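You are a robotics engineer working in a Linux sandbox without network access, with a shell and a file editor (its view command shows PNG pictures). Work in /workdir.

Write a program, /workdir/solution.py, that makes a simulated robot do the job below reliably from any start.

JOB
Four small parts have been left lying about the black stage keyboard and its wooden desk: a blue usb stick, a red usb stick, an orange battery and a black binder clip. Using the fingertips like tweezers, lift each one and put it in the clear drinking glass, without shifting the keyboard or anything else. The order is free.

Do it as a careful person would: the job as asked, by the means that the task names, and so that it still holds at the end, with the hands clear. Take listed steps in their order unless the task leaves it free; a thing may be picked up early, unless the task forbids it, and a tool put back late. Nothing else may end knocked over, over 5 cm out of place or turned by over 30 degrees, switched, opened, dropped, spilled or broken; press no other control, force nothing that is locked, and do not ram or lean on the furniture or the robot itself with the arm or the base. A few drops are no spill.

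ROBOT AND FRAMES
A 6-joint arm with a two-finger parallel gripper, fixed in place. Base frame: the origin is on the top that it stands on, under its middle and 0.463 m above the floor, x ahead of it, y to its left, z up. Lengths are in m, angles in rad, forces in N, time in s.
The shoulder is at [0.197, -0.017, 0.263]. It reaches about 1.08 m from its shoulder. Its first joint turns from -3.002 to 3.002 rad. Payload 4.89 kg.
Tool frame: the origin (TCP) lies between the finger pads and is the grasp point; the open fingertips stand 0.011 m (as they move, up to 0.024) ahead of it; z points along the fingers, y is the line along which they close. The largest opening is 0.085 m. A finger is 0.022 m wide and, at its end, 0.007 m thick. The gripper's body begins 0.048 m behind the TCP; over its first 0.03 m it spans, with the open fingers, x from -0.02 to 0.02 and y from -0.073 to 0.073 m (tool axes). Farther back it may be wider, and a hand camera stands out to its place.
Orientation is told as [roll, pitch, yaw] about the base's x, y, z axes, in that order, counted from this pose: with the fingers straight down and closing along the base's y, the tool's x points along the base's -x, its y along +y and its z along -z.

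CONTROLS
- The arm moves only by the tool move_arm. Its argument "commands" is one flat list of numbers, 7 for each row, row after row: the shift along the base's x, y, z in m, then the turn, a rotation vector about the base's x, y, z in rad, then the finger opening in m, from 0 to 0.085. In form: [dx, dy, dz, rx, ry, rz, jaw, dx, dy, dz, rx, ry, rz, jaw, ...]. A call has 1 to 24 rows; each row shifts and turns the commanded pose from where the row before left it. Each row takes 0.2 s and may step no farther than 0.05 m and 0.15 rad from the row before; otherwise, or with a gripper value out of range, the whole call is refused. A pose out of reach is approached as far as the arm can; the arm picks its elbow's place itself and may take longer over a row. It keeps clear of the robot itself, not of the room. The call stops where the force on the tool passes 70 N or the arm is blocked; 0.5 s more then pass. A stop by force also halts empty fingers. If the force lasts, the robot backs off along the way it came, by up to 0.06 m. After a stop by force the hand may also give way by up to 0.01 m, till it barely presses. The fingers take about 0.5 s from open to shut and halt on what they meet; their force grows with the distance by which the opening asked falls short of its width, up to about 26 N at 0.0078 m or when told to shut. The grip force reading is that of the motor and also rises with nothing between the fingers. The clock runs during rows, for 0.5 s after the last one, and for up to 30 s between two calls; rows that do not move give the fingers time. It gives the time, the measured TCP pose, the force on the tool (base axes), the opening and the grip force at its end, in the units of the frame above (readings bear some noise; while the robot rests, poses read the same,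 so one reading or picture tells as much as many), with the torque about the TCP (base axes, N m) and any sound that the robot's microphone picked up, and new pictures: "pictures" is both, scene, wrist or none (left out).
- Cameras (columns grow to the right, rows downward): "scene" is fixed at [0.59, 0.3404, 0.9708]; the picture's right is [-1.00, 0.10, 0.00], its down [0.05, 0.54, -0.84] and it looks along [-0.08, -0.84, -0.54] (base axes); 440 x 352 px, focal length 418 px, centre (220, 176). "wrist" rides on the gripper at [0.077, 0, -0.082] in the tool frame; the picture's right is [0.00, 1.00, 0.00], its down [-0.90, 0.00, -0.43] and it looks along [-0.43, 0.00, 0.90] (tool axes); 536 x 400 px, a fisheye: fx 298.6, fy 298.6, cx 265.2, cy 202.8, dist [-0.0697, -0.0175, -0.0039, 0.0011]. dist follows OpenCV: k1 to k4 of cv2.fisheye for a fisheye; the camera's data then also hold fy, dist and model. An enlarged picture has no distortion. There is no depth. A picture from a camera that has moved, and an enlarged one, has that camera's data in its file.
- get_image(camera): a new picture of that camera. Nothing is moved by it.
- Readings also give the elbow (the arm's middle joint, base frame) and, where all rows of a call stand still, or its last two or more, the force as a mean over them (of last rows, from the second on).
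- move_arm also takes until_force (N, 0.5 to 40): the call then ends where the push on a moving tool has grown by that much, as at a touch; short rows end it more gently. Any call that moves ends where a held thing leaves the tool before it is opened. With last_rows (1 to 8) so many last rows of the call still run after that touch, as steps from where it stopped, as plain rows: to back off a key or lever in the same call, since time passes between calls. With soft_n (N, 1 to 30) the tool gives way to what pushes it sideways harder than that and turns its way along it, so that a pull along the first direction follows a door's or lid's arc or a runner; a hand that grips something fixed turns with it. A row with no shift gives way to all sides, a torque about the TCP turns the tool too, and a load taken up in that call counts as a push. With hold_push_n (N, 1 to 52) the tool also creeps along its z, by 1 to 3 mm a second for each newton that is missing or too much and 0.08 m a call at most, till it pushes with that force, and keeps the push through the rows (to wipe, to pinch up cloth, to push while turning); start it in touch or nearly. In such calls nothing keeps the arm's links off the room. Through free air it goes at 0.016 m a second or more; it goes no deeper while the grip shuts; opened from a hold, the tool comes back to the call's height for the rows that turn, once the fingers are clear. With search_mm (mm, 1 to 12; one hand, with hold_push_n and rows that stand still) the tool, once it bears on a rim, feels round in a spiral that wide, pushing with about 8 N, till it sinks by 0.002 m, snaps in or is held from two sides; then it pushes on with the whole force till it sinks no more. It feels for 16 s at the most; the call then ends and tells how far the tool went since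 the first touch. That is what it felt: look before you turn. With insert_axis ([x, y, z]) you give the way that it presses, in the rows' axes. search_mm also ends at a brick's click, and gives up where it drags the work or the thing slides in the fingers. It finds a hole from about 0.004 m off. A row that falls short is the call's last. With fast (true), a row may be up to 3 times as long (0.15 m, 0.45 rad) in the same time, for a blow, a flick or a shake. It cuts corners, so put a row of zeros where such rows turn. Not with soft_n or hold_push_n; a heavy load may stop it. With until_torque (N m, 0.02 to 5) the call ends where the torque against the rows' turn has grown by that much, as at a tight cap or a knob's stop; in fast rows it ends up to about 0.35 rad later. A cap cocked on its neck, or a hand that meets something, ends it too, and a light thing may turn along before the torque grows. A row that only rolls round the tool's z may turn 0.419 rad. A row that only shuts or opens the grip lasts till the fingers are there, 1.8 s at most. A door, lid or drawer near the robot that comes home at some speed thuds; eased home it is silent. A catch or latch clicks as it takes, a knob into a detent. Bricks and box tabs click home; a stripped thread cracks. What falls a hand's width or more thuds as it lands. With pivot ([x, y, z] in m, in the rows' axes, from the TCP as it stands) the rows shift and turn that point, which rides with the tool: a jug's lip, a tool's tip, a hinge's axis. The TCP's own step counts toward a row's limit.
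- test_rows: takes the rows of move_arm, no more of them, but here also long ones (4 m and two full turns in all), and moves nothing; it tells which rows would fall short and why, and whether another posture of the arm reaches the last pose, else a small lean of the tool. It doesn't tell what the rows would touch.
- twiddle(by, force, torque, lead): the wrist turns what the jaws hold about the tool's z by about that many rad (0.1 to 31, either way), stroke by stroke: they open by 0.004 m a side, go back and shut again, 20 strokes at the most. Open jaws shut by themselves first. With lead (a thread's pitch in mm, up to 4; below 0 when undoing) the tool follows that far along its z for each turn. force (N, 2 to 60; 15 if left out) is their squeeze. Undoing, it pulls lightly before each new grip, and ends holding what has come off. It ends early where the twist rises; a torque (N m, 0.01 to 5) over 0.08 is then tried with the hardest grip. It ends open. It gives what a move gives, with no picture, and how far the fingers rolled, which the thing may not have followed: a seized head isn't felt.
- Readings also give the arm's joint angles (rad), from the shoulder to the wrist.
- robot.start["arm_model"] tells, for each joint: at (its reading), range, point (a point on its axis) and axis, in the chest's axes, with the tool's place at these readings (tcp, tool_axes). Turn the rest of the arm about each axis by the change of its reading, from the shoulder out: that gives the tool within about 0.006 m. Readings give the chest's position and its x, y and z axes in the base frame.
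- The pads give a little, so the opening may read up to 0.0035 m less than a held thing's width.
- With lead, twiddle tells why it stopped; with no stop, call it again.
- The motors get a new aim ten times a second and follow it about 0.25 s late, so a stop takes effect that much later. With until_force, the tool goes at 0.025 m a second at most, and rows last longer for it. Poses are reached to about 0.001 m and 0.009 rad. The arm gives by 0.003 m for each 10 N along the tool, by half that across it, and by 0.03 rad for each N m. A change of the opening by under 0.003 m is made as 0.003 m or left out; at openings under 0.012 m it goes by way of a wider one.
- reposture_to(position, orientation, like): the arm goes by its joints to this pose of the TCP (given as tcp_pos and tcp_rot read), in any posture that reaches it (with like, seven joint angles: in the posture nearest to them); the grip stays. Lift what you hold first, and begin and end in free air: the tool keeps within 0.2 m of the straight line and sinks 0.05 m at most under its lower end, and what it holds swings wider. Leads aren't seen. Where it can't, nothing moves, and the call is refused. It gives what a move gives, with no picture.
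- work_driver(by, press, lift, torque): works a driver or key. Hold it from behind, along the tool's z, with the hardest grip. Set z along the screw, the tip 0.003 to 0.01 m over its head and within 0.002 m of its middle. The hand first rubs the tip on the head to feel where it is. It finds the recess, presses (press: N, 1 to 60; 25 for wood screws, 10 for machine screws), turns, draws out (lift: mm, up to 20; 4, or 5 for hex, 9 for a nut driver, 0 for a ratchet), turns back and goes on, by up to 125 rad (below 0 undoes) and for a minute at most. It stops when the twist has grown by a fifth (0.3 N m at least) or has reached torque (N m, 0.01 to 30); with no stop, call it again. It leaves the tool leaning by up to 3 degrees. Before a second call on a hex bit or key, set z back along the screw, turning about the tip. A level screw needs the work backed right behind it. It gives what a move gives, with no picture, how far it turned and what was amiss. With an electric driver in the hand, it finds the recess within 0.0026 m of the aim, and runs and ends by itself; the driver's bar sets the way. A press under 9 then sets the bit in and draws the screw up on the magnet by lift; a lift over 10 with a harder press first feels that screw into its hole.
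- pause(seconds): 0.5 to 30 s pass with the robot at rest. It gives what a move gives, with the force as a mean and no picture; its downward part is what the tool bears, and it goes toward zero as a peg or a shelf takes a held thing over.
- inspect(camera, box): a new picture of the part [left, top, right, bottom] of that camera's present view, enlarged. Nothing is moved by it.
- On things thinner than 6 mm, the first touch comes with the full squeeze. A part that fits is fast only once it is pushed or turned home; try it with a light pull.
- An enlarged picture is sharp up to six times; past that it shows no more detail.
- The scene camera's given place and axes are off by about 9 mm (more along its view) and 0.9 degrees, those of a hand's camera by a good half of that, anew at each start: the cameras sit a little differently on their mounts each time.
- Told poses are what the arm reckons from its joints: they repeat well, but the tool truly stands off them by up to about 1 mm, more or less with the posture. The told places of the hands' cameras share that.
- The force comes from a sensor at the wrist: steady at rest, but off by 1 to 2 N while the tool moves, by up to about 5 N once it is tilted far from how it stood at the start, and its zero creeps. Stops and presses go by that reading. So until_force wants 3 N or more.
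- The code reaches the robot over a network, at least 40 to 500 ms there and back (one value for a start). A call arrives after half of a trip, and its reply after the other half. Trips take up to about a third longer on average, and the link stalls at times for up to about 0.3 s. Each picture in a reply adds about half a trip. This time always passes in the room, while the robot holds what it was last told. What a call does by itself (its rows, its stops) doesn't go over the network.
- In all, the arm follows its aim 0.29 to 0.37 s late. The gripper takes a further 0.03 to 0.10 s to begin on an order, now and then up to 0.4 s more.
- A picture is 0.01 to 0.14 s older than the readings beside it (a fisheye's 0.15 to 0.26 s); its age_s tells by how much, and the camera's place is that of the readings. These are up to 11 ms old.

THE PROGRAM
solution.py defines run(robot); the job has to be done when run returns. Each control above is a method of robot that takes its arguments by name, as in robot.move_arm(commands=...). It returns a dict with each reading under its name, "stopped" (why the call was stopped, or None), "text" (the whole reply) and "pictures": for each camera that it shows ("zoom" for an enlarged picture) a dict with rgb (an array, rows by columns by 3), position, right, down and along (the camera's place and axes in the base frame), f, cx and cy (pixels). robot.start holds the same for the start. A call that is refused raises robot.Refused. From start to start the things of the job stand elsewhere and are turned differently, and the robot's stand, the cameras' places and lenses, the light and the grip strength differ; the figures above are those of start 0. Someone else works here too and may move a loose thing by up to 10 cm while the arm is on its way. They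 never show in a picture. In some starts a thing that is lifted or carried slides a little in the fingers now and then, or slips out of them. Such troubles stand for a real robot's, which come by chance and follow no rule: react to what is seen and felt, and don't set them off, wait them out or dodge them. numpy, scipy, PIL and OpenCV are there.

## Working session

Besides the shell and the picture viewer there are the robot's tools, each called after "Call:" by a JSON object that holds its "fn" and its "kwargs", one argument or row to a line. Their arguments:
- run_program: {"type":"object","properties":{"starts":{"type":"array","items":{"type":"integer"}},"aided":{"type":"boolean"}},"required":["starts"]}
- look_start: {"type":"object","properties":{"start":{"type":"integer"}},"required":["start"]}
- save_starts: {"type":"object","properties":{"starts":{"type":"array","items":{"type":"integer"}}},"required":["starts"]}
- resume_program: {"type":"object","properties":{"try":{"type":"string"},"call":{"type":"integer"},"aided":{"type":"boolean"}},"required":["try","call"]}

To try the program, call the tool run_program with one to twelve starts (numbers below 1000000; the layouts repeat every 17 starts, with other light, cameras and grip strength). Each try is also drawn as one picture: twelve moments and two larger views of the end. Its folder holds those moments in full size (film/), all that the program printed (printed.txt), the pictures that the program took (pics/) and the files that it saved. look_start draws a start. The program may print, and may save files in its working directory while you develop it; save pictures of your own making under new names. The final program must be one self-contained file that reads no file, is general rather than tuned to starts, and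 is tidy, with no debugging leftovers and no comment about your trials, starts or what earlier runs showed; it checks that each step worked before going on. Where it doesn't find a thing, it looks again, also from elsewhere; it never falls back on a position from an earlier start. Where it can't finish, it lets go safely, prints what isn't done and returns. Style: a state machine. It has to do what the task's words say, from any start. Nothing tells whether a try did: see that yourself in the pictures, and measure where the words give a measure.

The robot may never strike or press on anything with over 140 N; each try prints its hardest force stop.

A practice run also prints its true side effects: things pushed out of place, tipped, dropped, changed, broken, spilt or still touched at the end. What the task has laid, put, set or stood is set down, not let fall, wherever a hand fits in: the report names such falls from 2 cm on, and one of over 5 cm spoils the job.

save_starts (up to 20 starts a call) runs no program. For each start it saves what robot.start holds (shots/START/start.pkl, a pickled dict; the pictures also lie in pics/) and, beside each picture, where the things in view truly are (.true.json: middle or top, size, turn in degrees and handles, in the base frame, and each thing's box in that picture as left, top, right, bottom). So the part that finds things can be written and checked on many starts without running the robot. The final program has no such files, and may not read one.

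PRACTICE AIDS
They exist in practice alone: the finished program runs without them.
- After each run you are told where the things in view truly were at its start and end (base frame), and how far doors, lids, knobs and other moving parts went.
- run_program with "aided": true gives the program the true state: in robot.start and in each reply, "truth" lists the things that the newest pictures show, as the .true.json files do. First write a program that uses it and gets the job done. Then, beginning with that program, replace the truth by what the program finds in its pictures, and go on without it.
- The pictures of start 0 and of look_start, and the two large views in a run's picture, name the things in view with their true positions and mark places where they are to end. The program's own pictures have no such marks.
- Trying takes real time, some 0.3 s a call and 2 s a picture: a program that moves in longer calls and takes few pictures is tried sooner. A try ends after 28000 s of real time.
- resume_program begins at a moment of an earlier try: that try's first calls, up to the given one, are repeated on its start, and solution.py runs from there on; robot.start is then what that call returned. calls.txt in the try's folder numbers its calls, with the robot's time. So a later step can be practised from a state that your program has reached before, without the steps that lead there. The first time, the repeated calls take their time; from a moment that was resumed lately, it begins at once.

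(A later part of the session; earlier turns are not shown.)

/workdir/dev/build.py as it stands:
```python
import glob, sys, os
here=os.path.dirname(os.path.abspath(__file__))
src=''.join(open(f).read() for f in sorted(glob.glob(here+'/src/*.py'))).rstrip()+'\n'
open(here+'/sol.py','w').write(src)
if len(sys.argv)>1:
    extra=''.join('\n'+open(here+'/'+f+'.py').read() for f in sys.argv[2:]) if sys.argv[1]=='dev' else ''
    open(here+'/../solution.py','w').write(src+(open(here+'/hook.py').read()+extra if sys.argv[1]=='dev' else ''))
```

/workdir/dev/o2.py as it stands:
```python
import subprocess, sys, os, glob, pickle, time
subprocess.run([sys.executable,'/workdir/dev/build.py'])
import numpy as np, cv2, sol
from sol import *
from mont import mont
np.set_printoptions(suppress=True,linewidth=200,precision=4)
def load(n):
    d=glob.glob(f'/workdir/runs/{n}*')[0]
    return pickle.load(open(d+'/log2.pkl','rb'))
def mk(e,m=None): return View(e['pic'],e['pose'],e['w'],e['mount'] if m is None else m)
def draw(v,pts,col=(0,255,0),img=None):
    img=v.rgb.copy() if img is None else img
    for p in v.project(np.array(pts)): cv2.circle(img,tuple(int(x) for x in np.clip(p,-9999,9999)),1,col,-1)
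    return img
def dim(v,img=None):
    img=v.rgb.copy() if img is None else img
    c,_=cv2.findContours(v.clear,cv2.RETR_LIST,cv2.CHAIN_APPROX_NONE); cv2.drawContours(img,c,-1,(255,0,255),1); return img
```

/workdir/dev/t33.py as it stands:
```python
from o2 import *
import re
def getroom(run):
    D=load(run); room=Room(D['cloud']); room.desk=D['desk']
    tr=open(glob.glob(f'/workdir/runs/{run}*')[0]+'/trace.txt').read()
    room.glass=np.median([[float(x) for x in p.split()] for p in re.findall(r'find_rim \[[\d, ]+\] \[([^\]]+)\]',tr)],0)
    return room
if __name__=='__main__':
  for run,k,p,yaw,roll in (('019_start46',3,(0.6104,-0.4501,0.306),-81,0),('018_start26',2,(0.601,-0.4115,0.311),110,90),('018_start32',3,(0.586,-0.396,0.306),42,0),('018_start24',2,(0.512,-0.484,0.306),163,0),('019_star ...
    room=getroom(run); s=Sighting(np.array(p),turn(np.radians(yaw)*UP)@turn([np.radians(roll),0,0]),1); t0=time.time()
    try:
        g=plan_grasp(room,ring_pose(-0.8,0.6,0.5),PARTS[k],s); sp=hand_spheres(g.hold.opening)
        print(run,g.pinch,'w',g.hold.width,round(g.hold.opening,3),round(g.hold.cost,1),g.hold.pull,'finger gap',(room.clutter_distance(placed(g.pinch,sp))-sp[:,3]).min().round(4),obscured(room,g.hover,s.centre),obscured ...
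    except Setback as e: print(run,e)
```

```bash
cd /workdir/dev && python t33.py && python build.py dev; rm -rf src_023; cp -r src src_023
```

```text
019_start46 [ 0.5973 -0.4591  0.3343  0.6047 -0.7775 -2.3562] w 0.0 0.0 2.2 [-0.099 -0.099  0.   ] finger gap 0.002 False False 1.8
018_start26 [ 0.5899 -0.4103  0.3344 -0.1191 -0.4891 -1.2217] w 0.008 0.022 0.0 None finger gap 0.0073 False False 0.2
018_start32 no room for the hand at the red USB stick
018_start24 [ 0.5089 -0.4892  0.3366  0.2715 -0.074  -3.927 ] w 0.0 0.0 2.1 [-0.0383 -0.0924  0.    ] finger gap 0.0143 False False 1.5
019_start41 [ 0.5441 -0.6257  0.3288  0.1795 -0.2139  0.6981] w 0.018 0.032 0.0 None finger gap 0.0048 False False 0.1
```

Call:
{"fn": "run_program", "kwargs": {
  "starts": [58,59,60,61,62,63,64,65,66,67,68,69]
}}

```text
start 58: the program ran to its end; ended at 963 s after 585 calls; force stops 0; side effects: none; picture: runs/023_start58/film.png
truly, at the start (base frame, m): usb stick middle [0.673, -0.346, 0.419], turned 135.0 degrees; drinking glass middle [0.454, -0.468, 0.345], turned -98.0 degrees; usb stick middle [0.79, -0.264, 0.401], turned 131.0 degrees; rechargeable battery middle [0.438, -0.721, 0.309], turned 135.0 degrees; binder clip middle [0.329, -0.582, 0.31], turned 55.0 degrees
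truly, at the end (base frame, m): usb stick middle [0.673, -0.346, 0.419], turned 135.0 degrees; drinking glass middle [0.454, -0.468, 0.345], turned -98.0 degrees; usb stick middle [0.79, -0.264, 0.401], turned 131.0 degrees; rechargeable battery middle [0.438, -0.721, 0.309], turned 135.0 degrees; binder clip middle [0.329, -0.582, 0.31], turned 55.0 degrees; channel seven treble knob middle [0.617, -0.566, 0.559], turned to 135.0 degrees (shut 0.0, open 270.0); channel seven bass knob middle [0.638, -0.547, 0.552], turned to 195.0 degrees (shut 0.0, open 270.0); channel six treble knob middle [0.636, -0.587, 0.559], turned to 165.0 degrees (shut 0.0, open 270.0); channel six bass knob middle [0.656, -0.568, 0.552], turned to 225.0 degrees (shut 0.0, open 270.0); channel five treble knob middle [0.654, -0.607, 0.559], turned to 195.0 degrees (shut 0.0, open 270.0); channel five bass knob middle [0.675, -0.588, 0.552], turned to 135.0 degrees (shut 0.0, open 270.0); channel four treble knob middle [0.673, -0.627, 0.559], turned to 225.0 degrees (shut 0.0, open 270.0); channel five pan knob middle [0.695, -0.569, 0.544], turned to 135.0 degrees (shut 0.0, open 270.0); channel four bass knob middle [0.694, -0.608, 0.552], turned to 165.0 degrees (shut 0.0, open 270.0); channel three treble knob middle [0.692, -0.647, 0.559], turned to 135.0 degrees (shut 0.0, open 270.0); channel four pan knob middle [0.714, -0.589, 0.544], turned to 135.0 degrees (shut 0.0, open 270.0)
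truly, parts that move: channel seven bass knob turns from 0 (shut) to 270 (open) degrees: 195 at the start, 195 to 195 on the way, 195 at the end; channel seven treble knob turns from 0 (shut) to 270 (open) degrees: 135 at the start, 135 to 135 on the way, 135 at the end; very high a sharp key turns from 0 (shut) to 3 (open) degrees: -0 at the start, -0 to -0 on the way, -0 at the end; highest c key turns from 0 (shut) to 2 (open) degrees: -0 at the start, -0 to -0 on the way, -0 at the end; channel six bass knob turns from 0 (shut) to 270 (open) degrees: 225 at the start, 225 to 225 on the way, 225 at the end; channel six treble knob turns from 0 (shut) to 270 (open) degrees: 165 at the start, 165 to 165 on the way, 165 at the end; very high g sharp key turns from 0 (shut) to 3 (open) degrees: -0 at the start, -0 to -0 on the way, -0 at the end; very high b key turns from 0 (shut) to 2 (open) degrees: -0 at the start, -0 to -0 on the way, -0 at the end
survey: no free place to look from
survey: no free place to look from
survey: no free place to look from
survey: no free place to look from
survey: no free place to look from
survey: no free place to look from
survey: no free place to look from
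survey: no free place to look from
survey: no free place to look from
survey: no free place to look from
survey: no free place to look from
survey: no free place to look from
survey: no free place to look from
survey: no free place to look from
survey: no free place to look from
survey: no free place to look from
survey: no free place to look from
survey: no free place to look from
survey: no free place to look from
survey: no free place to look from
binder clip: NOT DONE
battery: NOT DONE
blue USB stick: NOT DONE
red USB stick: NOT DONE

start 59: the program ran to its end; ended at 933 s after 545 calls; force stops 0; side effects: none; picture: runs/023_start59/film.png
truly, at the start (base frame, m): usb stick middle [0.673, -0.275, 0.419], turned 135.0 degrees; drinking glass middle [0.432, -0.487, 0.345], turned -4.0 degrees; usb stick middle [0.79, -0.194, 0.401], turned 131.0 degrees; rechargeable battery middle [0.438, -0.651, 0.309], turned 135.0 degrees; binder clip middle [0.342, -0.572, 0.31], turned -56.0 degrees; keyboard power switch middle [0.605, -0.293, 0.424], turned to 11.0 degrees (shut -11.0, open 11.0); channel seven bass knob middle [0.638, -0.477, 0.552], turned to 195.0 degrees (shut 0.0, open 270.0); controller record button middle [0.694, -0.379, 0.515], slid to -0.0 (shut 0.0, open 0.002); channel seven fader middle [0.676, -0.442, 0.536], slid to 0.06 (shut 0.0, open 0.06); channel six bass knob middle [0.656, -0.497, 0.552], turned to 225.0 degrees (shut 0.0, open 270.0)
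truly, at the end (base frame, m): usb stick middle [0.673, -0.275, 0.419], turned 135.0 degrees; drinking glass middle [0.432, -0.487, 0.345], turned -4.0 degrees; usb stick middle [0.79, -0.194, 0.401], turned 131.0 degrees; rechargeable battery middle [0.438, -0.651, 0.309], turned 135.0 degrees; binder clip middle [0.342, -0.572, 0.31], turned -56.0 degrees; white master button middle [0.592, -0.473, 0.552], slid to -0.0 (shut 0.0, open 0.002); channel seven treble knob middle [0.617, -0.496, 0.559], turned to 135.0 degrees (shut 0.0, open 270.0); channel seven bass knob middle [0.638, -0.477, 0.552], turned to 195.0 degrees (shut 0.0, open 270.0); channel seven fader middle [0.676, -0.442, 0.536], slid to 0.06 (shut 0.0, open 0.06); controller play button middle [0.665, -0.407, 0.526], slid to -0.0 (shut 0.0, open 0.002); channel six fader middle [0.694, -0.462, 0.536], slid to 0.06 (shut 0.0, open 0.06); controller stop button middle [0.68, -0.393, 0.52], slid to -0.0 (shut 0.0, open 0.002); fader controller stand middle [0.664, -0.56, 0.421], turned 135.0 degrees; controller record button middle [0.694, -0.379, 0.515], slid to -0.0 (shut 0.0, open 0.002); fader controller middle [0.722, -0.49, 0.519], turned 133.0 degrees; keyboard power switch middle [0.605, -0.293, 0.424], turned to 11.0 degrees (shut -11.0, open 11.0)
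truly, parts that move: keyboard power switch turns from -11 (shut) to 11 (open) degrees: 11 at the start, 11 to 11 on the way, 11 at the end; channel seven bass knob turns from 0 (shut) to 270 (open) degrees: 195 at the start, 195 to 195 on the way, 195 at the end; controller record button slides from 0 (shut) to 2 (open) mm: -0 at the start, -0 to -0 on the way, -0 at the end; channel seven fader slides from 0 (shut) to 60 (open) mm: 60 at the start, 60 to 60 on the way, 60 at the end; channel six bass knob turns from 0 (shut) to 270 (open) degrees: 225 at the start, 225 to 225 on the way, 225 at the end; channel six fader slides from 0 (shut) to 60 (open) mm: 60 at the start, 60 to 60 on the way, 60 at the end; channel five bass knob turns from 0 (shut) to 270 (open) degrees: 135 at the start, 135 to 135 on the way, 135 at the end; channel five pan knob turns from 0 (shut) to 270 (open) degrees: 135 at the start, 135 to 135 on the way, 135 at the end
survey: no free place to look from
survey: no free place to look from
survey: no free place to look from
survey: no free place to look from
survey: no free place to look from
survey: no free place to look from
survey: no free place to look from
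survey: no free place to look from
survey: no free place to look from
survey: no free place to look from
survey: no free place to look from
survey: no free place to look from
survey: no free place to look from
survey: no free place to look from
survey: no free place to look from
survey: no free place to look from
survey: no free place to look from
survey: no free place to look from
survey: no free place to look from
survey: no free place to look from
binder clip: NOT DONE
battery: NOT DONE
blue USB stick: NOT DONE
red USB stick: NOT DONE

start 60: the program ran to its end; ended at 821 s after 467 calls; force stops 0; side effects: none; picture: runs/023_start60/film.png
truly, at the start (base frame, m): usb stick middle [0.673, -0.275, 0.419], turned 135.0 degrees; drinking glass middle [0.402, -0.503, 0.345], turned 166.0 degrees; usb stick middle [0.79, -0.194, 0.401], turned 131.0 degrees; rechargeable battery middle [0.438, -0.651, 0.309], turned 135.0 degrees; binder clip middle [0.28, -0.532, 0.31], turned 134.0 degrees; keyboard power switch middle [0.605, -0.293, 0.424], turned to 11.0 degrees (shut -11.0, open 11.0)
truly, at the end (base frame, m): usb stick middle [0.406, -0.498, 0.332], turned 135.0 degrees; drinking glass middle [0.402, -0.503, 0.345], turned 166.0 degrees; usb stick middle [0.407, -0.498, 0.34], turned 131.0 degrees; rechargeable battery middle [0.389, -0.513, 0.322], turned 129.0 degrees; binder clip middle [0.404, -0.504, 0.318], turned 143.0 degrees; channel seven treble knob middle [0.617, -0.496, 0.559], turned to 135.0 degrees (shut 0.0, open 270.0); channel seven bass knob middle [0.638, -0.477, 0.552], turned to 195.0 degrees (shut 0.0, open 270.0); channel six treble knob middle [0.636, -0.516, 0.559], turned to 165.0 degrees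 (shut 0.0, open 270.0); channel seven pan knob middle [0.658, -0.458, 0.544], turned to 135.0 degrees (shut 0.0, open 270.0); channel six bass knob middle [0.656, -0.497, 0.552], turned to 225.0 degrees (shut 0.0, open 270.0); controller play button middle [0.665, -0.407, 0.526], slid to -0.0 (shut 0.0, open 0.002); channel five treble knob middle [0.654, -0.536, 0.559], turned to 195.0 degrees (shut 0.0, open 270.0); keyboard power switch middle [0.605, -0.293, 0.424], turned to 11.0 degrees (shut -11.0, open 11.0); channel six pan knob middle [0.677, -0.478, 0.544], turned to 135.0 degrees (shut 0.0, open 270.0); controller stop button middle [0.68, -0.393, 0.52], slid to -0.0 (shut 0.0, open 0.002); channel five bass knob middle [0.675, -0.517, 0.552], turned to 135.0 degrees (shut 0.0, open 270.0)
truly, parts that move: keyboard power switch turns from -11 (shut) to 11 (open) degrees: 11 at the start, 11 to 11 on the way, 11 at the end; highest c key turns from 0 (shut) to 2 (open) degrees: -0 at the start, -0 to -0 on the way, -0 at the end; very high b key turns from 0 (shut) to 2 (open) degrees: -0 at the start, -0 to -0 on the way, -0 at the end; very high a sharp key turns from 0 (shut) to 3 (open) degrees: -0 at the start, -0 to -0 on the way, -0 at the end; very high a key turns from 0 (shut) to 2 (open) degrees: -0 at the start, -0 to 0.1 on the way, -0 at the end; very high g sharp key turns from 0 (shut) to 3 (open) degrees: -0 at the start, -0 to -0 on the way, -0 at the end; white master button slides from 0 (shut) to 2 (open) mm: -0 at the start, -0 to -0 on the way, -0 at the end; channel seven treble knob turns from 0 (shut) to 270 (open) degrees: 135 at the start, 135 to 135 on the way, 135 at the end
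survey: no free place to look from
survey: no free place to look from
survey: no free place to look from
survey: no free place to look from
survey: no free place to look from
survey: no free place to look from
survey: no free place to look from
survey: no free place to look from
survey: no free place to look from
survey: no free place to look from
survey: no free place to look from
binder clip: in the glass
battery: in the glass
blue USB stick: in the glass
red USB stick: in the glass

start 61: the program ran to its end; ended at 971 s after 542 calls; force stops 0; side effects: none; picture: runs/023_start61/film.png
truly, at the start (base frame, m): usb stick middle [0.673, -0.346, 0.419], turned 135.0 degrees; drinking glass middle [0.436, -0.482, 0.345], turned 113.0 degrees; usb stick middle [0.79, -0.264, 0.401], turned 131.0 degrees; rechargeable battery middle [0.438, -0.721, 0.309], turned 135.0 degrees; binder clip middle [0.312, -0.644, 0.31], turned -130.0 degrees
truly, at the end (base frame, m): usb stick middle [0.673, -0.346, 0.419], turned 135.0 degrees; drinking glass middle [0.436, -0.482, 0.345], turned 113.0 degrees; usb stick middle [0.79, -0.264, 0.401], turned 131.0 degrees; rechargeable battery middle [0.438, -0.721, 0.309], turned 135.0 degrees; binder clip middle [0.312, -0.644, 0.31], turned -130.0 degrees; white master button middle [0.592, -0.544, 0.552], slid to -0.0 (shut 0.0, open 0.002); channel seven treble knob middle [0.617, -0.566, 0.559], turned to 135.0 degrees (shut 0.0, open 270.0); channel seven bass knob middle [0.638, -0.547, 0.552], turned to 195.0 degrees (shut 0.0, open 270.0); channel six treble knob middle [0.636, -0.587, 0.559], turned to 165.0 degrees (shut 0.0, open 270.0); channel six bass knob middle [0.656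, -0.568, 0.552], turned to 225.0 degrees (shut 0.0, open 270.0); channel seven pan knob middle [0.658, -0.528, 0.544], turned to 135.0 degrees (shut 0.0, open 270.0); channel five treble knob middle [0.654, -0.607, 0.559], turned to 195.0 degrees (shut 0.0, open 270.0); controller play button middle [0.665, -0.477, 0.526], slid to -0.0 (shut 0.0, open 0.002); channel six pan knob middle [0.677, -0.549, 0.544], turned to 135.0 degrees (shut 0.0, open 270.0); channel seven fader middle [0.676, -0.512, 0.536], slid to 0.06 (shut 0.0, open 0.06); channel five bass knob middle [0.675, -0.588, 0.552], turned to 135.0 degrees (shut 0.0, open 270.0)
truly, parts that move: white master button slides from 0 (shut) to 2 (open) mm: -0 at the start, -0 to -0 on the way, -0 at the end; channel seven treble knob turns from 0 (shut) to 270 (open) degrees: 135 at the start, 135 to 135 on the way, 135 at the end; channel seven bass knob turns from 0 (shut) to 270 (open) degrees: 195 at the start, 195 to 195 on the way, 195 at the end; channel six treble knob turns from 0 (shut) to 270 (open) degrees: 165 at the start, 165 to 165 on the way, 165 at the end; keyboard power switch turns from -11 (shut) to 11 (open) degrees: 11 at the start, 11 to 11 on the way, 11 at the end; channel seven pan knob turns from 0 (shut) to 270 (open) degrees: 135 at the start, 135 to 135 on the way, 135 at the end; controller play button slides from 0 (shut) to 2 (open) mm: -0 at the start, -0 to -0 on the way, -0 at the end; channel six bass knob turns from 0 (shut) to 270 (open) degrees: 225 at the start, 225 to 225 on the way, 225 at the end
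survey: no free place to look from
survey: no free place to look from
survey: no free place to look from
survey: no free place to look from
survey: no free place to look from
survey: no free place to look from
survey: no free place to look from
survey: no free place to look from
survey: no free place to look from
survey: no free place to look from
survey: no free place to look from
survey: no free place to look from
survey: no free place to look from
survey: no free place to look from
survey: no free place to look from
survey: no free place to look from
survey: no free place to look from
survey: no free place to look from
survey: no free place to look from
survey: no free place to look from
binder clip: NOT DONE
battery: NOT DONE
blue USB stick: NOT DONE
red USB stick: NOT DONE

start 62: the program ran to its end; ended at 954 s after 582 calls; force stops 0; side effects: none; picture: runs/023_start62/film.png
truly, at the start (base frame, m): usb stick middle [0.673, -0.275, 0.419], turned 135.0 degrees; drinking glass middle [0.42, -0.427, 0.345], turned -88.0 degrees; usb stick middle [0.79, -0.194, 0.401], turned 131.0 degrees; rechargeable battery middle [0.438, -0.651, 0.309], turned 135.0 degrees; binder clip middle [0.33, -0.537, 0.31], turned -51.0 degrees; keyboard power switch middle [0.605, -0.293, 0.424], turned to 11.0 degrees (shut -11.0, open 11.0); highest c key middle [0.727, -0.194, 0.384], turned to -0.0 degrees (shut 0.0, open 2.0); very high a sharp key middle [0.731, -0.235, 0.396], turned to -0.0 degrees (shut 0.0, open 3.0); very high b key middle [0.748, -0.202, 0.384], turned to -0.0 degrees (shut 0.0, open 2.0); very high g sharp key middle [0.75, -0.253, 0.396], turned to -0.0 degrees (shut 0.0, open 3.0); very high a key middle [0.766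, -0.22, 0.384], turned to -0.0 degrees (shut 0.0, open 2.0); controller stop button middle [0.68, -0.393, 0.52], slid to -0.0 (shut 0.0, open 0.002); controller play button middle [0.665, -0.407, 0.526], slid to -0.0 (shut 0.0, open 0.002); very high f sharp key middle [0.769, -0.272, 0.396], turned to -0.0 degrees (shut 0.0, open 3.0); very high g key middle [0.784, -0.238, 0.384], turned to -0.0 degrees (shut 0.0, open 2.0); channel seven fader middle [0.676, -0.442, 0.536], slid to 0.06 (shut 0.0, open 0.06)
truly, at the end (base frame, m): usb stick middle [0.673, -0.275, 0.419], turned 135.0 degrees; drinking glass middle [0.42, -0.427, 0.345], turned -88.0 degrees; rechargeable battery middle [0.438, -0.651, 0.309], turned 135.0 degrees; binder clip middle [0.33, -0.537, 0.31], turned -51.0 degrees; channel seven treble knob middle [0.617, -0.496, 0.559], turned to 135.0 degrees (shut 0.0, open 270.0); channel six treble knob middle [0.636, -0.516, 0.559], turned to 165.0 degrees (shut 0.0, open 270.0); channel seven bass knob middle [0.638, -0.477, 0.552], turned to 195.0 degrees (shut 0.0, open 270.0); channel five treble knob middle [0.654, -0.536, 0.559], turned to 195.0 degrees (shut 0.0, open 270.0); channel six bass knob middle [0.656, -0.497, 0.552], turned to 225.0 degrees (shut 0.0, open 270.0); channel seven pan knob middle [0.658, -0.458, 0.544], turned to 135.0 degrees (shut 0.0, open 270.0); channel four treble knob middle [0.673, -0.556, 0.559], turned to 225.0 degrees (shut 0.0, open 270.0); channel five bass knob middle [0.675, -0.517, 0.552], turned to 135.0 degrees (shut 0.0, open 270.0); channel six pan knob middle [0.677, -0.478, 0.544], turned to 135.0 degrees (shut 0.0, open 270.0); channel three treble knob middle [0.692, -0.576, 0.559],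 turned to 135.0 degrees (shut 0.0, open 270.0); channel four bass knob middle [0.694, -0.537, 0.552], turned to 165.0 degrees (shut 0.0, open 270.0); channel five pan knob middle [0.695, -0.498, 0.544], turned to 135.0 degrees (shut 0.0, open 270.0)
truly, parts that move: keyboard power switch turns from -11 (shut) to 11 (open) degrees: 11 at the start, 11 to 11 on the way, 11 at the end; highest c key turns from 0 (shut) to 2 (open) degrees: -0 at the start, -0 to -0 on the way, -0 at the end; very high a sharp key turns from 0 (shut) to 3 (open) degrees: -0 at the start, -0 to -0 on the way, -0 at the end; very high b key turns from 0 (shut) to 2 (open) degrees: -0 at the start, -0 to -0 on the way, -0 at the end; very high g sharp key turns from 0 (shut) to 3 (open) degrees: -0 at the start, -0 to -0 on the way, -0 at the end; very high a key turns from 0 (shut) to 2 (open) degrees: -0 at the start, -0 to -0 on the way, -0 at the end; controller stop button slides from 0 (shut) to 2 (open) mm: -0 at the start, -0 to -0 on the way, -0 at the end; controller play button slides from 0 (shut) to 2 (open) mm: -0 at the start, -0 to -0 on the way, -0 at the end
survey: no free place to look from
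survey: no free place to look from
survey: no free place to look from
survey: no free place to look from
survey: no free place to look from
survey: no free place to look from
survey: no free place to look from
survey: no free place to look from
survey: no free place to look from
survey: no free place to look from
survey: no free place to look from
survey: no free place to look from
survey: no free place to look from
survey: no free place to look from
survey: no free place to look from
survey: no free place to look from
survey: no free place to look from
survey: no free place to look from
survey: no free place to look from
survey: no free place to look from
binder clip: NOT DONE
battery: NOT DONE
blue USB stick: NOT DONE
red USB stick: NOT DONE

start 63: the program ran to its end; ended at 1048 s after 543 calls; force stops 0; side effects: none; picture: runs/023_start63/film.png
truly, at the start (base frame, m): usb stick middle [0.673, -0.275, 0.419], turned 135.0 degrees; drinking glass middle [0.448, -0.434, 0.345], turned 63.0 degrees; usb stick middle [0.79, -0.194, 0.401], turned 131.0 degrees; rechargeable battery middle [0.438, -0.651, 0.309], turned 135.0 degrees; binder clip middle [0.337, -0.508, 0.31], turned -68.0 degrees; white master button middle [0.592, -0.473, 0.552], slid to -0.0 (shut 0.0, open 0.002)
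truly, at the end (base frame, m): usb stick middle [0.673, -0.275, 0.419], turned 135.0 degrees; drinking glass middle [0.448, -0.434, 0.345], turned 63.0 degrees; usb stick middle [0.79, -0.194, 0.401], turned 131.0 degrees; rechargeable battery middle [0.438, -0.651, 0.309], turned 135.0 degrees; binder clip middle [0.337, -0.508, 0.31], turned -68.0 degrees; white master button middle [0.592, -0.473, 0.552], slid to -0.0 (shut 0.0, open 0.002); channel seven treble knob middle [0.617, -0.496, 0.559], turned to 135.0 degrees (shut 0.0, open 270.0); channel six treble knob middle [0.636, -0.516, 0.559], turned to 165.0 degrees (shut 0.0, open 270.0); channel seven bass knob middle [0.638, -0.477, 0.552], turned to 195.0 degrees (shut 0.0, open 270.0); channel five treble knob middle [0.654, -0.536, 0.559], turned to 195.0 degrees (shut 0.0, open 270.0); channel six bass knob middle [0.656, -0.497, 0.552], turned to 225.0 degrees (shut 0.0, open 270.0); channel seven pan knob middle [0.658, -0.458, 0.544], turned to 135.0 degrees (shut 0.0, open 270.0); channel four treble knob middle [0.673, -0.556, 0.559], turned to 225.0 degrees (shut 0.0, open 270.0); channel five bass knob middle [0.675, -0.517, 0.552], turned to 135.0 degrees (shut 0.0, open 270.0); channel six pan knob middle [0.677, -0.478, 0.544], turned to 135.0 degrees (shut 0.0, open 270.0); channel seven fader middle [0.676, -0.442, 0.536], slid to 0.06 (shut 0.0, open 0.06)
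truly, parts that move: white master button slides from 0 (shut) to 2 (open) mm: -0 at the start, -0 to -0 on the way, -0 at the end; channel seven treble knob turns from 0 (shut) to 270 (open) degrees: 135 at the start, 135 to 135 on the way, 135 at the end; channel seven bass knob turns from 0 (shut) to 270 (open) degrees: 195 at the start, 195 to 195 on the way, 195 at the end; channel six treble knob turns from 0 (shut) to 270 (open) degrees: 165 at the start, 165 to 165 on the way, 165 at the end; channel seven pan knob turns from 0 (shut) to 270 (open) degrees: 135 at the start, 135 to 135 on the way, 135 at the end; channel six bass knob turns from 0 (shut) to 270 (open) degrees: 225 at the start, 225 to 225 on the way, 225 at the end; channel five treble knob turns from 0 (shut) to 270 (open) degrees: 195 at the start, 195 to 195 on the way, 195 at the end; controller play button slides from 0 (shut) to 2 (open) mm: -0 at the start, -0 to -0 on the way, -0 at the end
survey: no free place to look from
survey: no free place to look from
survey: no free place to look from
survey: no free place to look from
survey: no free place to look from
survey: no free place to look from
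survey: no free place to look from
survey: no free place to look from
survey: no free place to look from
survey: no free place to look from
survey: no free place to look from
survey: no free place to look from
survey: no free place to look from
survey: no free place to look from
survey: no free place to look from
survey: no free place to look from
survey: no free place to look from
survey: no free place to look from
survey: no free place to look from
survey: no free place to look from
binder clip: NOT DONE
battery: NOT DONE
blue USB stick: NOT DONE
red USB stick: NOT DONE

start 64: the program ran to its end; ended at 1113 s after 583 calls; force stops 0; side effects: none; picture: runs/023_start64/film.png
truly, at the start (base frame, m): usb stick middle [0.673, -0.275, 0.419], turned 135.0 degrees; drinking glass middle [0.489, -0.398, 0.345], turned -111.0 degrees; usb stick middle [0.79, -0.194, 0.401], turned 131.0 degrees; rechargeable battery middle [0.438, -0.651, 0.309], turned 135.0 degrees; binder clip middle [0.346, -0.503, 0.31], turned 80.0 degrees; keyboard power switch middle [0.605, -0.293, 0.424], turned to 11.0 degrees (shut -11.0, open 11.0)
truly, at the end (base frame, m): usb stick middle [0.673, -0.275, 0.419], turned 135.0 degrees; drinking glass middle [0.489, -0.398, 0.345], turned -111.0 degrees; rechargeable battery middle [0.438, -0.651, 0.309], turned 135.0 degrees; binder clip middle [0.346, -0.503, 0.31], turned 80.0 degrees; channel three treble knob middle [0.692, -0.576, 0.559], turned to 135.0 degrees (shut 0.0, open 270.0); channel two treble knob middle [0.71, -0.597, 0.559], turned to 165.0 degrees (shut 0.0, open 270.0); fader controller stand middle [0.664, -0.56, 0.421], turned 135.0 degrees; channel two bass knob middle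 [0.731, -0.578, 0.552], turned to 225.0 degrees (shut 0.0, open 270.0); fader controller middle [0.722, -0.49, 0.519], turned 133.0 degrees; channel one treble knob middle [0.729, -0.617, 0.559], turned to 195.0 degrees (shut 0.0, open 270.0); keyboard power switch middle [0.605, -0.293, 0.424], turned to 11.0 degrees (shut -11.0, open 11.0)
truly, parts that move: keyboard power switch turns from -11 (shut) to 11 (open) degrees: 11 at the start, 11 to 11 on the way, 11 at the end; highest c key turns from 0 (shut) to 2 (open) degrees: -0 at the start, -0 to -0 on the way, -0 at the end; very high b key turns from 0 (shut) to 2 (open) degrees: -0 at the start, -0 to -0 on the way, -0 at the end; very high a sharp key turns from 0 (shut) to 3 (open) degrees: -0 at the start, -0 to -0 on the way, -0 at the end; white master button slides from 0 (shut) to 2 (open) mm: -0 at the start, -0 to -0 on the way, -0 at the end; channel seven treble knob turns from 0 (shut) to 270 (open) degrees: 135 at the start, 135 to 135 on the way, 135 at the end; channel seven bass knob turns from 0 (shut) to 270 (open) degrees: 195 at the start, 195 to 195 on the way, 195 at the end; channel six treble knob turns from 0 (shut) to 270 (open) degrees: 165 at the start, 165 to 165 on the way, 165 at the end
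survey: no free place to look from
survey: no free place to look from
survey: no free place to look from
survey: no free place to look from
survey: no free place to look from
survey: no free place to look from
survey: no free place to look from
survey: no free place to look from
survey: no free place to look from
survey: no free place to look from
survey: no free place to look from
survey: no free place to look from
survey: no free place to look from
survey: no free place to look from
survey: no free place to look from
survey: no free place to look from
survey: no free place to look from
survey: no free place to look from
survey: no free place to look from
survey: no free place to look from
binder clip: NOT DONE
battery: NOT DONE
blue USB stick: NOT DONE
red USB stick: NOT DONE

start 65: the program ran to its end; ended at 1020 s after 582 calls; force stops 0; side effects: none; picture: runs/023_start65/film.png
truly, at the start (base frame, m): usb stick middle [0.673, -0.275, 0.419], turned 135.0 degrees; drinking glass middle [0.535, -0.358, 0.345], turned 149.0 degrees; usb stick middle [0.79, -0.194, 0.401], turned 131.0 degrees; rechargeable battery middle [0.438, -0.651, 0.309], turned 135.0 degrees; binder clip middle [0.301, -0.544, 0.31], turned 58.0 degrees; white master button middle [0.592, -0.473, 0.552], slid to -0.0 (shut 0.0, open 0.002); channel seven treble knob middle [0.617, -0.496, 0.559], turned to 135.0 degrees (shut 0.0, open 270.0); channel seven bass knob middle [0.638, -0.477, 0.552], turned to 195.0 degrees (shut 0.0, open 270.0); channel six treble knob middle [0.636, -0.516, 0.559], turned to 165.0 degrees (shut 0.0, open 270.0); keyboard power switch middle [0.605, -0.293, 0.424], turned to 11.0 degrees (shut -11.0, open 11.0); channel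 seven pan knob middle [0.658, -0.458, 0.544], turned to 135.0 degrees (shut 0.0, open 270.0); channel six bass knob middle [0.656, -0.497, 0.552], turned to 225.0 degrees (shut 0.0, open 270.0); controller play button middle [0.665, -0.407, 0.526], slid to -0.0 (shut 0.0, open 0.002); channel five treble knob middle [0.654, -0.536, 0.559], turned to 195.0 degrees (shut 0.0, open 270.0); channel seven fader middle [0.676, -0.442, 0.536], slid to 0.06 (shut 0.0, open 0.06); controller stop button middle [0.68, -0.393, 0.52], slid to -0.0 (shut 0.0, open 0.002)
truly, at the end (base frame, m): usb stick middle [0.673, -0.275, 0.419], turned 135.0 degrees; drinking glass middle [0.535, -0.358, 0.345], turned 149.0 degrees; usb stick middle [0.79, -0.194, 0.401], turned 131.0 degrees; rechargeable battery middle [0.438, -0.651, 0.309], turned 135.0 degrees; binder clip middle [0.301, -0.544, 0.31], turned 58.0 degrees; white master button middle [0.592, -0.473, 0.552], slid to -0.0 (shut 0.0, open 0.002); channel seven treble knob middle [0.617, -0.496, 0.559], turned to 135.0 degrees (shut 0.0, open 270.0); channel six treble knob middle [0.636, -0.516, 0.559], turned to 165.0 degrees (shut 0.0, open 270.0); channel seven bass knob middle [0.638, -0.477, 0.552], turned to 195.0 degrees (shut 0.0, open 270.0); channel five treble knob middle [0.654, -0.536, 0.559], turned to 195.0 degrees (shut 0.0, open 270.0); channel six bass knob middle [0.656, -0.497, 0.552], turned to 225.0 degrees (shut 0.0, open 270.0); channel seven pan knob middle [0.658, -0.458, 0.544], turned to 135.0 degrees (shut 0.0, open 270.0); channel four treble knob middle [0.673, -0.556, 0.559], turned to 225.0 degrees (shut 0.0, open 270.0); channel five bass knob middle [0.675, -0.517, 0.552], turned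 to 135.0 degrees (shut 0.0, open 270.0); channel six pan knob middle [0.677, -0.478, 0.544], turned to 135.0 degrees (shut 0.0, open 270.0); channel seven fader middle [0.676, -0.442, 0.536], slid to 0.06 (shut 0.0, open 0.06)
truly, parts that move: white master button slides from 0 (shut) to 2 (open) mm: -0 at the start, -0 to -0 on the way, -0 at the end; channel seven treble knob turns from 0 (shut) to 270 (open) degrees: 135 at the start, 135 to 135 on the way, 135 at the end; channel seven bass knob turns from 0 (shut) to 270 (open) degrees: 195 at the start, 195 to 195 on the way, 195 at the end; channel six treble knob turns from 0 (shut) to 270 (open) degrees: 165 at the start, 165 to 165 on the way, 165 at the end; keyboard power switch turns from -11 (shut) to 11 (open) degrees: 11 at the start, 11 to 11 on the way, 11 at the end; channel seven pan knob turns from 0 (shut) to 270 (open) degrees: 135 at the start, 135 to 135 on the way, 135 at the end; channel six bass knob turns from 0 (shut) to 270 (open) degrees: 225 at the start, 225 to 225 on the way, 225 at the end; controller play button slides from 0 (shut) to 2 (open) mm: -0 at the start, -0 to -0 on the way, -0 at the end
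survey: no free place to look from
survey: no free place to look from
survey: no free place to look from
survey: no free place to look from
survey: no free place to look from
survey: no free place to look from
survey: no free place to look from
survey: no free place to look from
survey: no free place to look from
survey: no free place to look from
survey: no free place to look from
survey: no free place to look from
survey: no free place to look from
survey: no free place to look from
survey: no free place to look from
survey: no free place to look from
survey: no free place to look from
survey: no free place to look from
survey: no free place to look from
survey: no free place to look from
binder clip: NOT DONE
battery: NOT DONE
blue USB stick: NOT DONE
red USB stick: NOT DONE

start 66: the program ran to its end; ended at 331 s after 176 calls; force stops 0; side effects: none; picture: runs/023_start66/film.png
truly, at the start (base frame, m): usb stick middle [0.673, -0.275, 0.419], turned 135.0 degrees; drinking glass middle [0.499, -0.39, 0.345], turned -14.0 degrees; usb stick middle [0.79, -0.194, 0.401], turned 131.0 degrees; rechargeable battery middle [0.438, -0.651, 0.309], turned 135.0 degrees; binder clip middle [0.291, -0.536, 0.31], turned -101.0 degrees; white master button middle [0.592, -0.473, 0.552], slid to -0.0 (shut 0.0, open 0.002); keyboard power switch middle [0.605, -0.293, 0.424], turned to 11.0 degrees (shut -11.0, open 11.0); channel seven treble knob middle [0.617, -0.496, 0.559], turned to 135.0 degrees (shut 0.0, open 270.0); channel seven bass knob middle [0.638, -0.477, 0.552], turned to 195.0 degrees (shut 0.0, open 270.0); controller play button middle [0.665, -0.407, 0.526], slid to -0.0 (shut 0.0, open 0.002); channel seven pan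 knob middle [0.658, -0.458, 0.544], turned to 135.0 degrees (shut 0.0, open 270.0); controller stop button middle [0.68, -0.393, 0.52], slid to -0.0 (shut 0.0, open 0.002); channel six treble knob middle [0.636, -0.516, 0.559], turned to 165.0 degrees (shut 0.0, open 270.0); channel seven fader middle [0.676, -0.442, 0.536], slid to 0.06 (shut 0.0, open 0.06); channel six bass knob middle [0.656, -0.497, 0.552], turned to 225.0 degrees (shut 0.0, open 270.0); controller record button middle [0.694, -0.379, 0.515], slid to -0.0 (shut 0.0, open 0.002)
truly, at the end (base frame, m): usb stick middle [0.504, -0.384, 0.327], turned -178.0 degrees; drinking glass middle [0.499, -0.39, 0.345], turned -14.0 degrees; usb stick middle [0.503, -0.386, 0.337], turned 131.0 degrees; rechargeable battery middle [0.517, -0.389, 0.323], turned -85.0 degrees; binder clip middle [0.504, -0.392, 0.318], turned -90.0 degrees; white master button middle [0.592, -0.473, 0.552], slid to -0.0 (shut 0.0, open 0.002); channel seven treble knob middle [0.617, -0.496, 0.559], turned to 135.0 degrees (shut 0.0, open 270.0); keyboard power switch middle [0.605, -0.293, 0.424], turned to 11.0 degrees (shut -11.0, open 11.0); channel seven bass knob middle [0.638, -0.477, 0.552], turned to 195.0 degrees (shut 0.0, open 270.0); controller play button middle [0.665, -0.407, 0.526], slid to -0.0 (shut 0.0, open 0.002); channel seven pan knob middle [0.658, -0.458, 0.544], turned to 135.0 degrees (shut 0.0, open 270.0); controller stop button middle [0.68, -0.393, 0.52], slid to -0.0 (shut 0.0, open 0.002); channel seven fader middle [0.676, -0.442, 0.536], slid to 0.06 (shut 0.0, open 0.06); channel six treble knob middle [0.636, -0.516, 0.559], turned to 165.0 degrees (shut 0.0, open 270.0); controller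 record button middle [0.694, -0.379, 0.515], slid to -0.0 (shut 0.0, open 0.002); channel six bass knob middle [0.656, -0.497, 0.552], turned to 225.0 degrees (shut 0.0, open 270.0)
truly, parts that move: white master button slides from 0 (shut) to 2 (open) mm: -0 at the start, -0 to -0 on the way, -0 at the end; keyboard power switch turns from -11 (shut) to 11 (open) degrees: 11 at the start, 11 to 11 on the way, 11 at the end; channel seven treble knob turns from 0 (shut) to 270 (open) degrees: 135 at the start, 135 to 135 on the way, 135 at the end; channel seven bass knob turns from 0 (shut) to 270 (open) degrees: 195 at the start, 195 to 195 on the way, 195 at the end; controller play button slides from 0 (shut) to 2 (open) mm: -0 at the start, -0 to -0 on the way, -0 at the end; channel seven pan knob turns from 0 (shut) to 270 (open) degrees: 135 at the start, 135 to 135 on the way, 135 at the end; controller stop button slides from 0 (shut) to 2 (open) mm: -0 at the start, -0 to -0 on the way, -0 at the end; channel six treble knob turns from 0 (shut) to 270 (open) degrees: 165 at the start, 165 to 165 on the way, 165 at the end
survey: no free place to look from
binder clip: in the glass
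battery: in the glass
blue USB stick: in the glass
red USB stick: in the glass

start 67: the program ran to its end; ended at 305 s after 148 calls; force stops 0; side effects: none; picture: runs/023_start67/film.png
truly, at the start (base frame, m): usb stick middle [0.673, -0.275, 0.419], turned 135.0 degrees; drinking glass middle [0.491, -0.429, 0.345], turned -28.0 degrees; usb stick middle [0.79, -0.194, 0.401], turned 131.0 degrees; rechargeable battery middle [0.438, -0.651, 0.309], turned 135.0 degrees; binder clip middle [0.35, -0.506, 0.31], turned -6.0 degrees; keyboard power switch middle [0.605, -0.293, 0.424], turned to 11.0 degrees (shut -11.0, open 11.0); highest c key middle [0.727, -0.194, 0.384], turned to -0.0 degrees (shut 0.0, open 2.0); very high b key middle [0.748, -0.202, 0.384], turned to -0.0 degrees (shut 0.0, open 2.0); very high a sharp key middle [0.731, -0.235, 0.396], turned to -0.0 degrees (shut 0.0, open 3.0); very high a key middle [0.766, -0.22, 0.384], turned to -0.0 degrees (shut 0.0, open 2.0); very high g sharp key middle [0.75, -0.253, 0.396], turned to -0.0 degrees (shut 0.0, open 3.0)
truly, at the end (base frame, m): usb stick middle [0.493, -0.409, 0.32], turned 85.0 degrees; drinking glass middle [0.491, -0.429, 0.345], turned -28.0 degrees; usb stick middle [0.496, -0.416, 0.332], turned -173.0 degrees; rechargeable battery middle [0.499, -0.43, 0.323], turned 179.0 degrees; binder clip middle [0.488, -0.426, 0.318], turned -57.0 degrees; white master button middle [0.592, -0.473, 0.552], slid to -0.0 (shut 0.0, open 0.002); channel seven treble knob middle [0.617, -0.496, 0.559], turned to 135.0 degrees (shut 0.0, open 270.0); keyboard power switch middle [0.605, -0.293, 0.424], turned to 11.0 degrees (shut -11.0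, open 11.0); channel six treble knob middle [0.636, -0.516, 0.559], turned to 165.0 degrees (shut 0.0, open 270.0); channel five treble knob middle [0.654, -0.536, 0.559], turned to 195.0 degrees (shut 0.0, open 270.0); channel four treble knob middle [0.673, -0.556, 0.559], turned to 225.0 degrees (shut 0.0, open 270.0); channel four bass knob middle [0.694, -0.537, 0.552], turned to 165.0 degrees (shut 0.0, open 270.0); fader controller middle [0.722, -0.49, 0.519], turned 133.0 degrees; channel three treble knob middle [0.692, -0.576, 0.559], turned to 135.0 degrees (shut 0.0, open 270.0); fader controller stand middle [0.664, -0.56, 0.421], turned 135.0 degrees; channel three bass knob middle [0.712, -0.557, 0.552], turned to 195.0 degrees (shut 0.0, open 270.0)
truly, parts that move: keyboard power switch turns from -11 (shut) to 11 (open) degrees: 11 at the start, 11 to 11 on the way, 11 at the end; highest c key turns from 0 (shut) to 2 (open) degrees: -0 at the start, -0 to -0 on the way, -0 at the end; very high b key turns from 0 (shut) to 2 (open) degrees: -0 at the start, -0 to -0 on the way, -0 at the end; very high a sharp key turns from 0 (shut) to 3 (open) degrees: -0 at the start, -0 to -0 on the way, -0 at the end; very high a key turns from 0 (shut) to 2 (open) degrees: -0 at the start, -0 to -0 on the way, -0 at the end; very high g sharp key turns from 0 (shut) to 3 (open) degrees: -0 at the start, -0 to -0 on the way, -0 at the end; channel seven treble knob turns from 0 (shut) to 270 (open) degrees: 135 at the start, 135 to 135 on the way, 135 at the end; channel six treble knob turns from 0 (shut) to 270 (open) degrees: 165 at the start, 165 to 165 on the way, 165 at the end
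binder clip: in the glass
battery: in the glass
blue USB stick: in the glass
red USB stick: in the glass

start 68: the program ran to its end; ended at 1073 s after 581 calls; force stops 0; side effects: none; picture: runs/023_start68/film.png
truly, at the start (base frame, m): usb stick middle [0.673, -0.275, 0.419], turned 135.0 degrees; drinking glass middle [0.47, -0.462, 0.345], turned -117.0 degrees; usb stick middle [0.79, -0.194, 0.401], turned 131.0 degrees; rechargeable battery middle [0.438, -0.651, 0.309], turned 135.0 degrees; binder clip middle [0.367, -0.528, 0.31], turned -91.0 degrees; keyboard power switch middle [0.605, -0.293, 0.424], turned to 11.0 degrees (shut -11.0, open 11.0)
truly, at the end (base frame, m): usb stick middle [0.673, -0.275, 0.419], turned 135.0 degrees; drinking glass middle [0.47, -0.462, 0.345], turned -117.0 degrees; rechargeable battery middle [0.438, -0.651, 0.309], turned 135.0 degrees; binder clip middle [0.367, -0.528, 0.31], turned -91.0 degrees; channel seven treble knob middle [0.617, -0.496, 0.559], turned to 135.0 degrees (shut 0.0, open 270.0); channel six treble knob middle [0.636, -0.516, 0.559], turned to 165.0 degrees (shut 0.0, open 270.0); channel seven bass knob middle [0.638, -0.477, 0.552], turned to 195.0 degrees (shut 0.0, open 270.0); channel five treble knob middle [0.654, -0.536, 0.559], turned to 195.0 degrees (shut 0.0, open 270.0); channel six bass knob middle [0.656, -0.497, 0.552], turned to 225.0 degrees (shut 0.0, open 270.0); channel seven pan knob middle [0.658, -0.458, 0.544], turned to 135.0 degrees (shut 0.0, open 270.0); channel four treble knob middle [0.673, -0.556, 0.559], turned to 225.0 degrees (shut 0.0, open 270.0); channel five bass knob middle [0.675, -0.517, 0.552], turned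 to 135.0 degrees (shut 0.0, open 270.0); channel six pan knob middle [0.677, -0.478, 0.544], turned to 135.0 degrees (shut 0.0, open 270.0); channel seven fader middle [0.676, -0.442, 0.536], slid to 0.06 (shut 0.0, open 0.06); channel three treble knob middle [0.692, -0.576, 0.559], turned to 135.0 degrees (shut 0.0, open 270.0); channel four bass knob middle [0.694, -0.537, 0.552], turned to 165.0 degrees (shut 0.0, open 270.0)
truly, parts that move: keyboard power switch turns from -11 (shut) to 11 (open) degrees: 11 at the start, 11 to 11 on the way, 11 at the end; highest c key turns from 0 (shut) to 2 (open) degrees: -0 at the start, -0 to -0 on the way, -0 at the end; very high b key turns from 0 (shut) to 2 (open) degrees: -0 at the start, -0 to -0 on the way, -0 at the end; very high a sharp key turns from 0 (shut) to 3 (open) degrees: -0 at the start, -0 to -0 on the way, -0 at the end; very high a key turns from 0 (shut) to 2 (open) degrees: -0 at the start, -0 to -0 on the way, -0 at the end; very high g sharp key turns from 0 (shut) to 3 (open) degrees: -0 at the start, -0 to -0 on the way, -0 at the end; white master button slides from 0 (shut) to 2 (open) mm: -0 at the start, -0 to -0 on the way, -0 at the end; channel seven treble knob turns from 0 (shut) to 270 (open) degrees: 135 at the start, 135 to 135 on the way, 135 at the end
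survey: no free place to look from
survey: no free place to look from
survey: no free place to look from
survey: no free place to look from
survey: no free place to look from
survey: no free place to look from
survey: no free place to look from
survey: no free place to look from
survey: no free place to look from
survey: no free place to look from
survey: no free place to look from
survey: no free place to look from
survey: no free place to look from
survey: no free place to look from
survey: no free place to look from
survey: no free place to look from
survey: no free place to look from
survey: no free place to look from
survey: no free place to look from
survey: no free place to look from
binder clip: NOT DONE
battery: NOT DONE
blue USB stick: NOT DONE
red USB stick: NOT DONE

start 69: the program ran to its end; ended at 368 s after 149 calls; force stops 0; side effects: none; picture: runs/023_start69/film.png
truly, at the start (base frame, m): usb stick middle [0.673, -0.275, 0.419], turned 135.0 degrees; drinking glass middle [0.455, -0.429, 0.345], turned -51.0 degrees; usb stick middle [0.79, -0.194, 0.401], turned 131.0 degrees; rechargeable battery middle [0.438, -0.651, 0.309], turned 135.0 degrees; binder clip middle [0.327, -0.491, 0.31], turned -22.0 degrees; keyboard power switch middle [0.605, -0.293, 0.424], turned to 11.0 degrees (shut -11.0, open 11.0); channel seven treble knob middle [0.617, -0.496, 0.559], turned to 135.0 degrees (shut 0.0, open 270.0); channel seven bass knob middle [0.638, -0.477, 0.552], turned to 195.0 degrees (shut 0.0, open 270.0); controller stop button middle [0.68, -0.393, 0.52], slid to -0.0 (shut 0.0, open 0.002); channel seven pan knob middle [0.658, -0.458, 0.544], turned to 135.0 degrees (shut 0.0, open 270.0); channel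 six treble knob middle [0.636, -0.516, 0.559], turned to 165.0 degrees (shut 0.0, open 270.0); channel six bass knob middle [0.656, -0.497, 0.552], turned to 225.0 degrees (shut 0.0, open 270.0); channel six pan knob middle [0.677, -0.478, 0.544], turned to 135.0 degrees (shut 0.0, open 270.0)
truly, at the end (base frame, m): usb stick middle [0.519, -0.412, 0.322], turned 80.0 degrees; drinking glass middle [0.507, -0.416, 0.345], turned -53.0 degrees; usb stick middle [0.527, -0.408, 0.334], turned 17.0 degrees; rechargeable battery middle [0.508, -0.431, 0.326], turned -10.0 degrees; binder clip middle [0.511, -0.418, 0.318], turned -90.0 degrees; white master button middle [0.592, -0.473, 0.552], slid to -0.0 (shut 0.0, open 0.002); channel seven treble knob middle [0.617, -0.496, 0.559], turned to 135.0 degrees (shut 0.0, open 270.0); keyboard power switch middle [0.605, -0.293, 0.424], turned to 11.0 degrees (shut -11.0, open 11.0); channel seven bass knob middle [0.638, -0.477, 0.552], turned to 195.0 degrees (shut 0.0, open 270.0); channel seven pan knob middle [0.658, -0.458, 0.544], turned to 135.0 degrees (shut 0.0, open 270.0); channel six treble knob middle [0.636, -0.516, 0.559], turned to 165.0 degrees (shut 0.0, open 270.0); channel six bass knob middle [0.656, -0.497, 0.552], turned to 225.0 degrees (shut 0.0, open 270.0); channel six pan knob middle [0.677, -0.478, 0.544], turned to 135.0 degrees (shut 0.0, open 270.0); channel five treble knob middle [0.654, -0.536, 0.559], turned to 195.0 degrees (shut 0.0, open 270.0); channel five bass knob middle [0.675, -0.517, 0.552], turned to 135.0 degrees (shut 0.0, open 270.0); channel five pan knob middle [0.695, -0.498, 0.544], turned to 135.0 degrees (shut 0.0, open 270.0)
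truly, parts that move: keyboard power switch turns from -11 (shut) to 11 (open) degrees: 11 at the start, 11 to 11 on the way, 11 at the end; channel seven treble knob turns from 0 (shut) to 270 (open) degrees: 135 at the start, 135 to 135 on the way, 135 at the end; channel seven bass knob turns from 0 (shut) to 270 (open) degrees: 195 at the start, 195 to 195 on the way, 195 at the end; controller stop button slides from 0 (shut) to 2 (open) mm: -0 at the start, -0 to -0 on the way, -0 at the end; channel seven pan knob turns from 0 (shut) to 270 (open) degrees: 135 at the start, 135 to 135 on the way, 135 at the end; channel six treble knob turns from 0 (shut) to 270 (open) degrees: 165 at the start, 165 to 165 on the way, 165 at the end; channel six bass knob turns from 0 (shut) to 270 (open) degrees: 225 at the start, 225 to 225 on the way, 225 at the end; channel six pan knob turns from 0 (shut) to 270 (open) degrees: 135 at the start, 135 to 135 on the way, 135 at the end
binder clip: in the glass
battery: in the glass
blue USB stick: in the glass
red USB stick: in the glass
```

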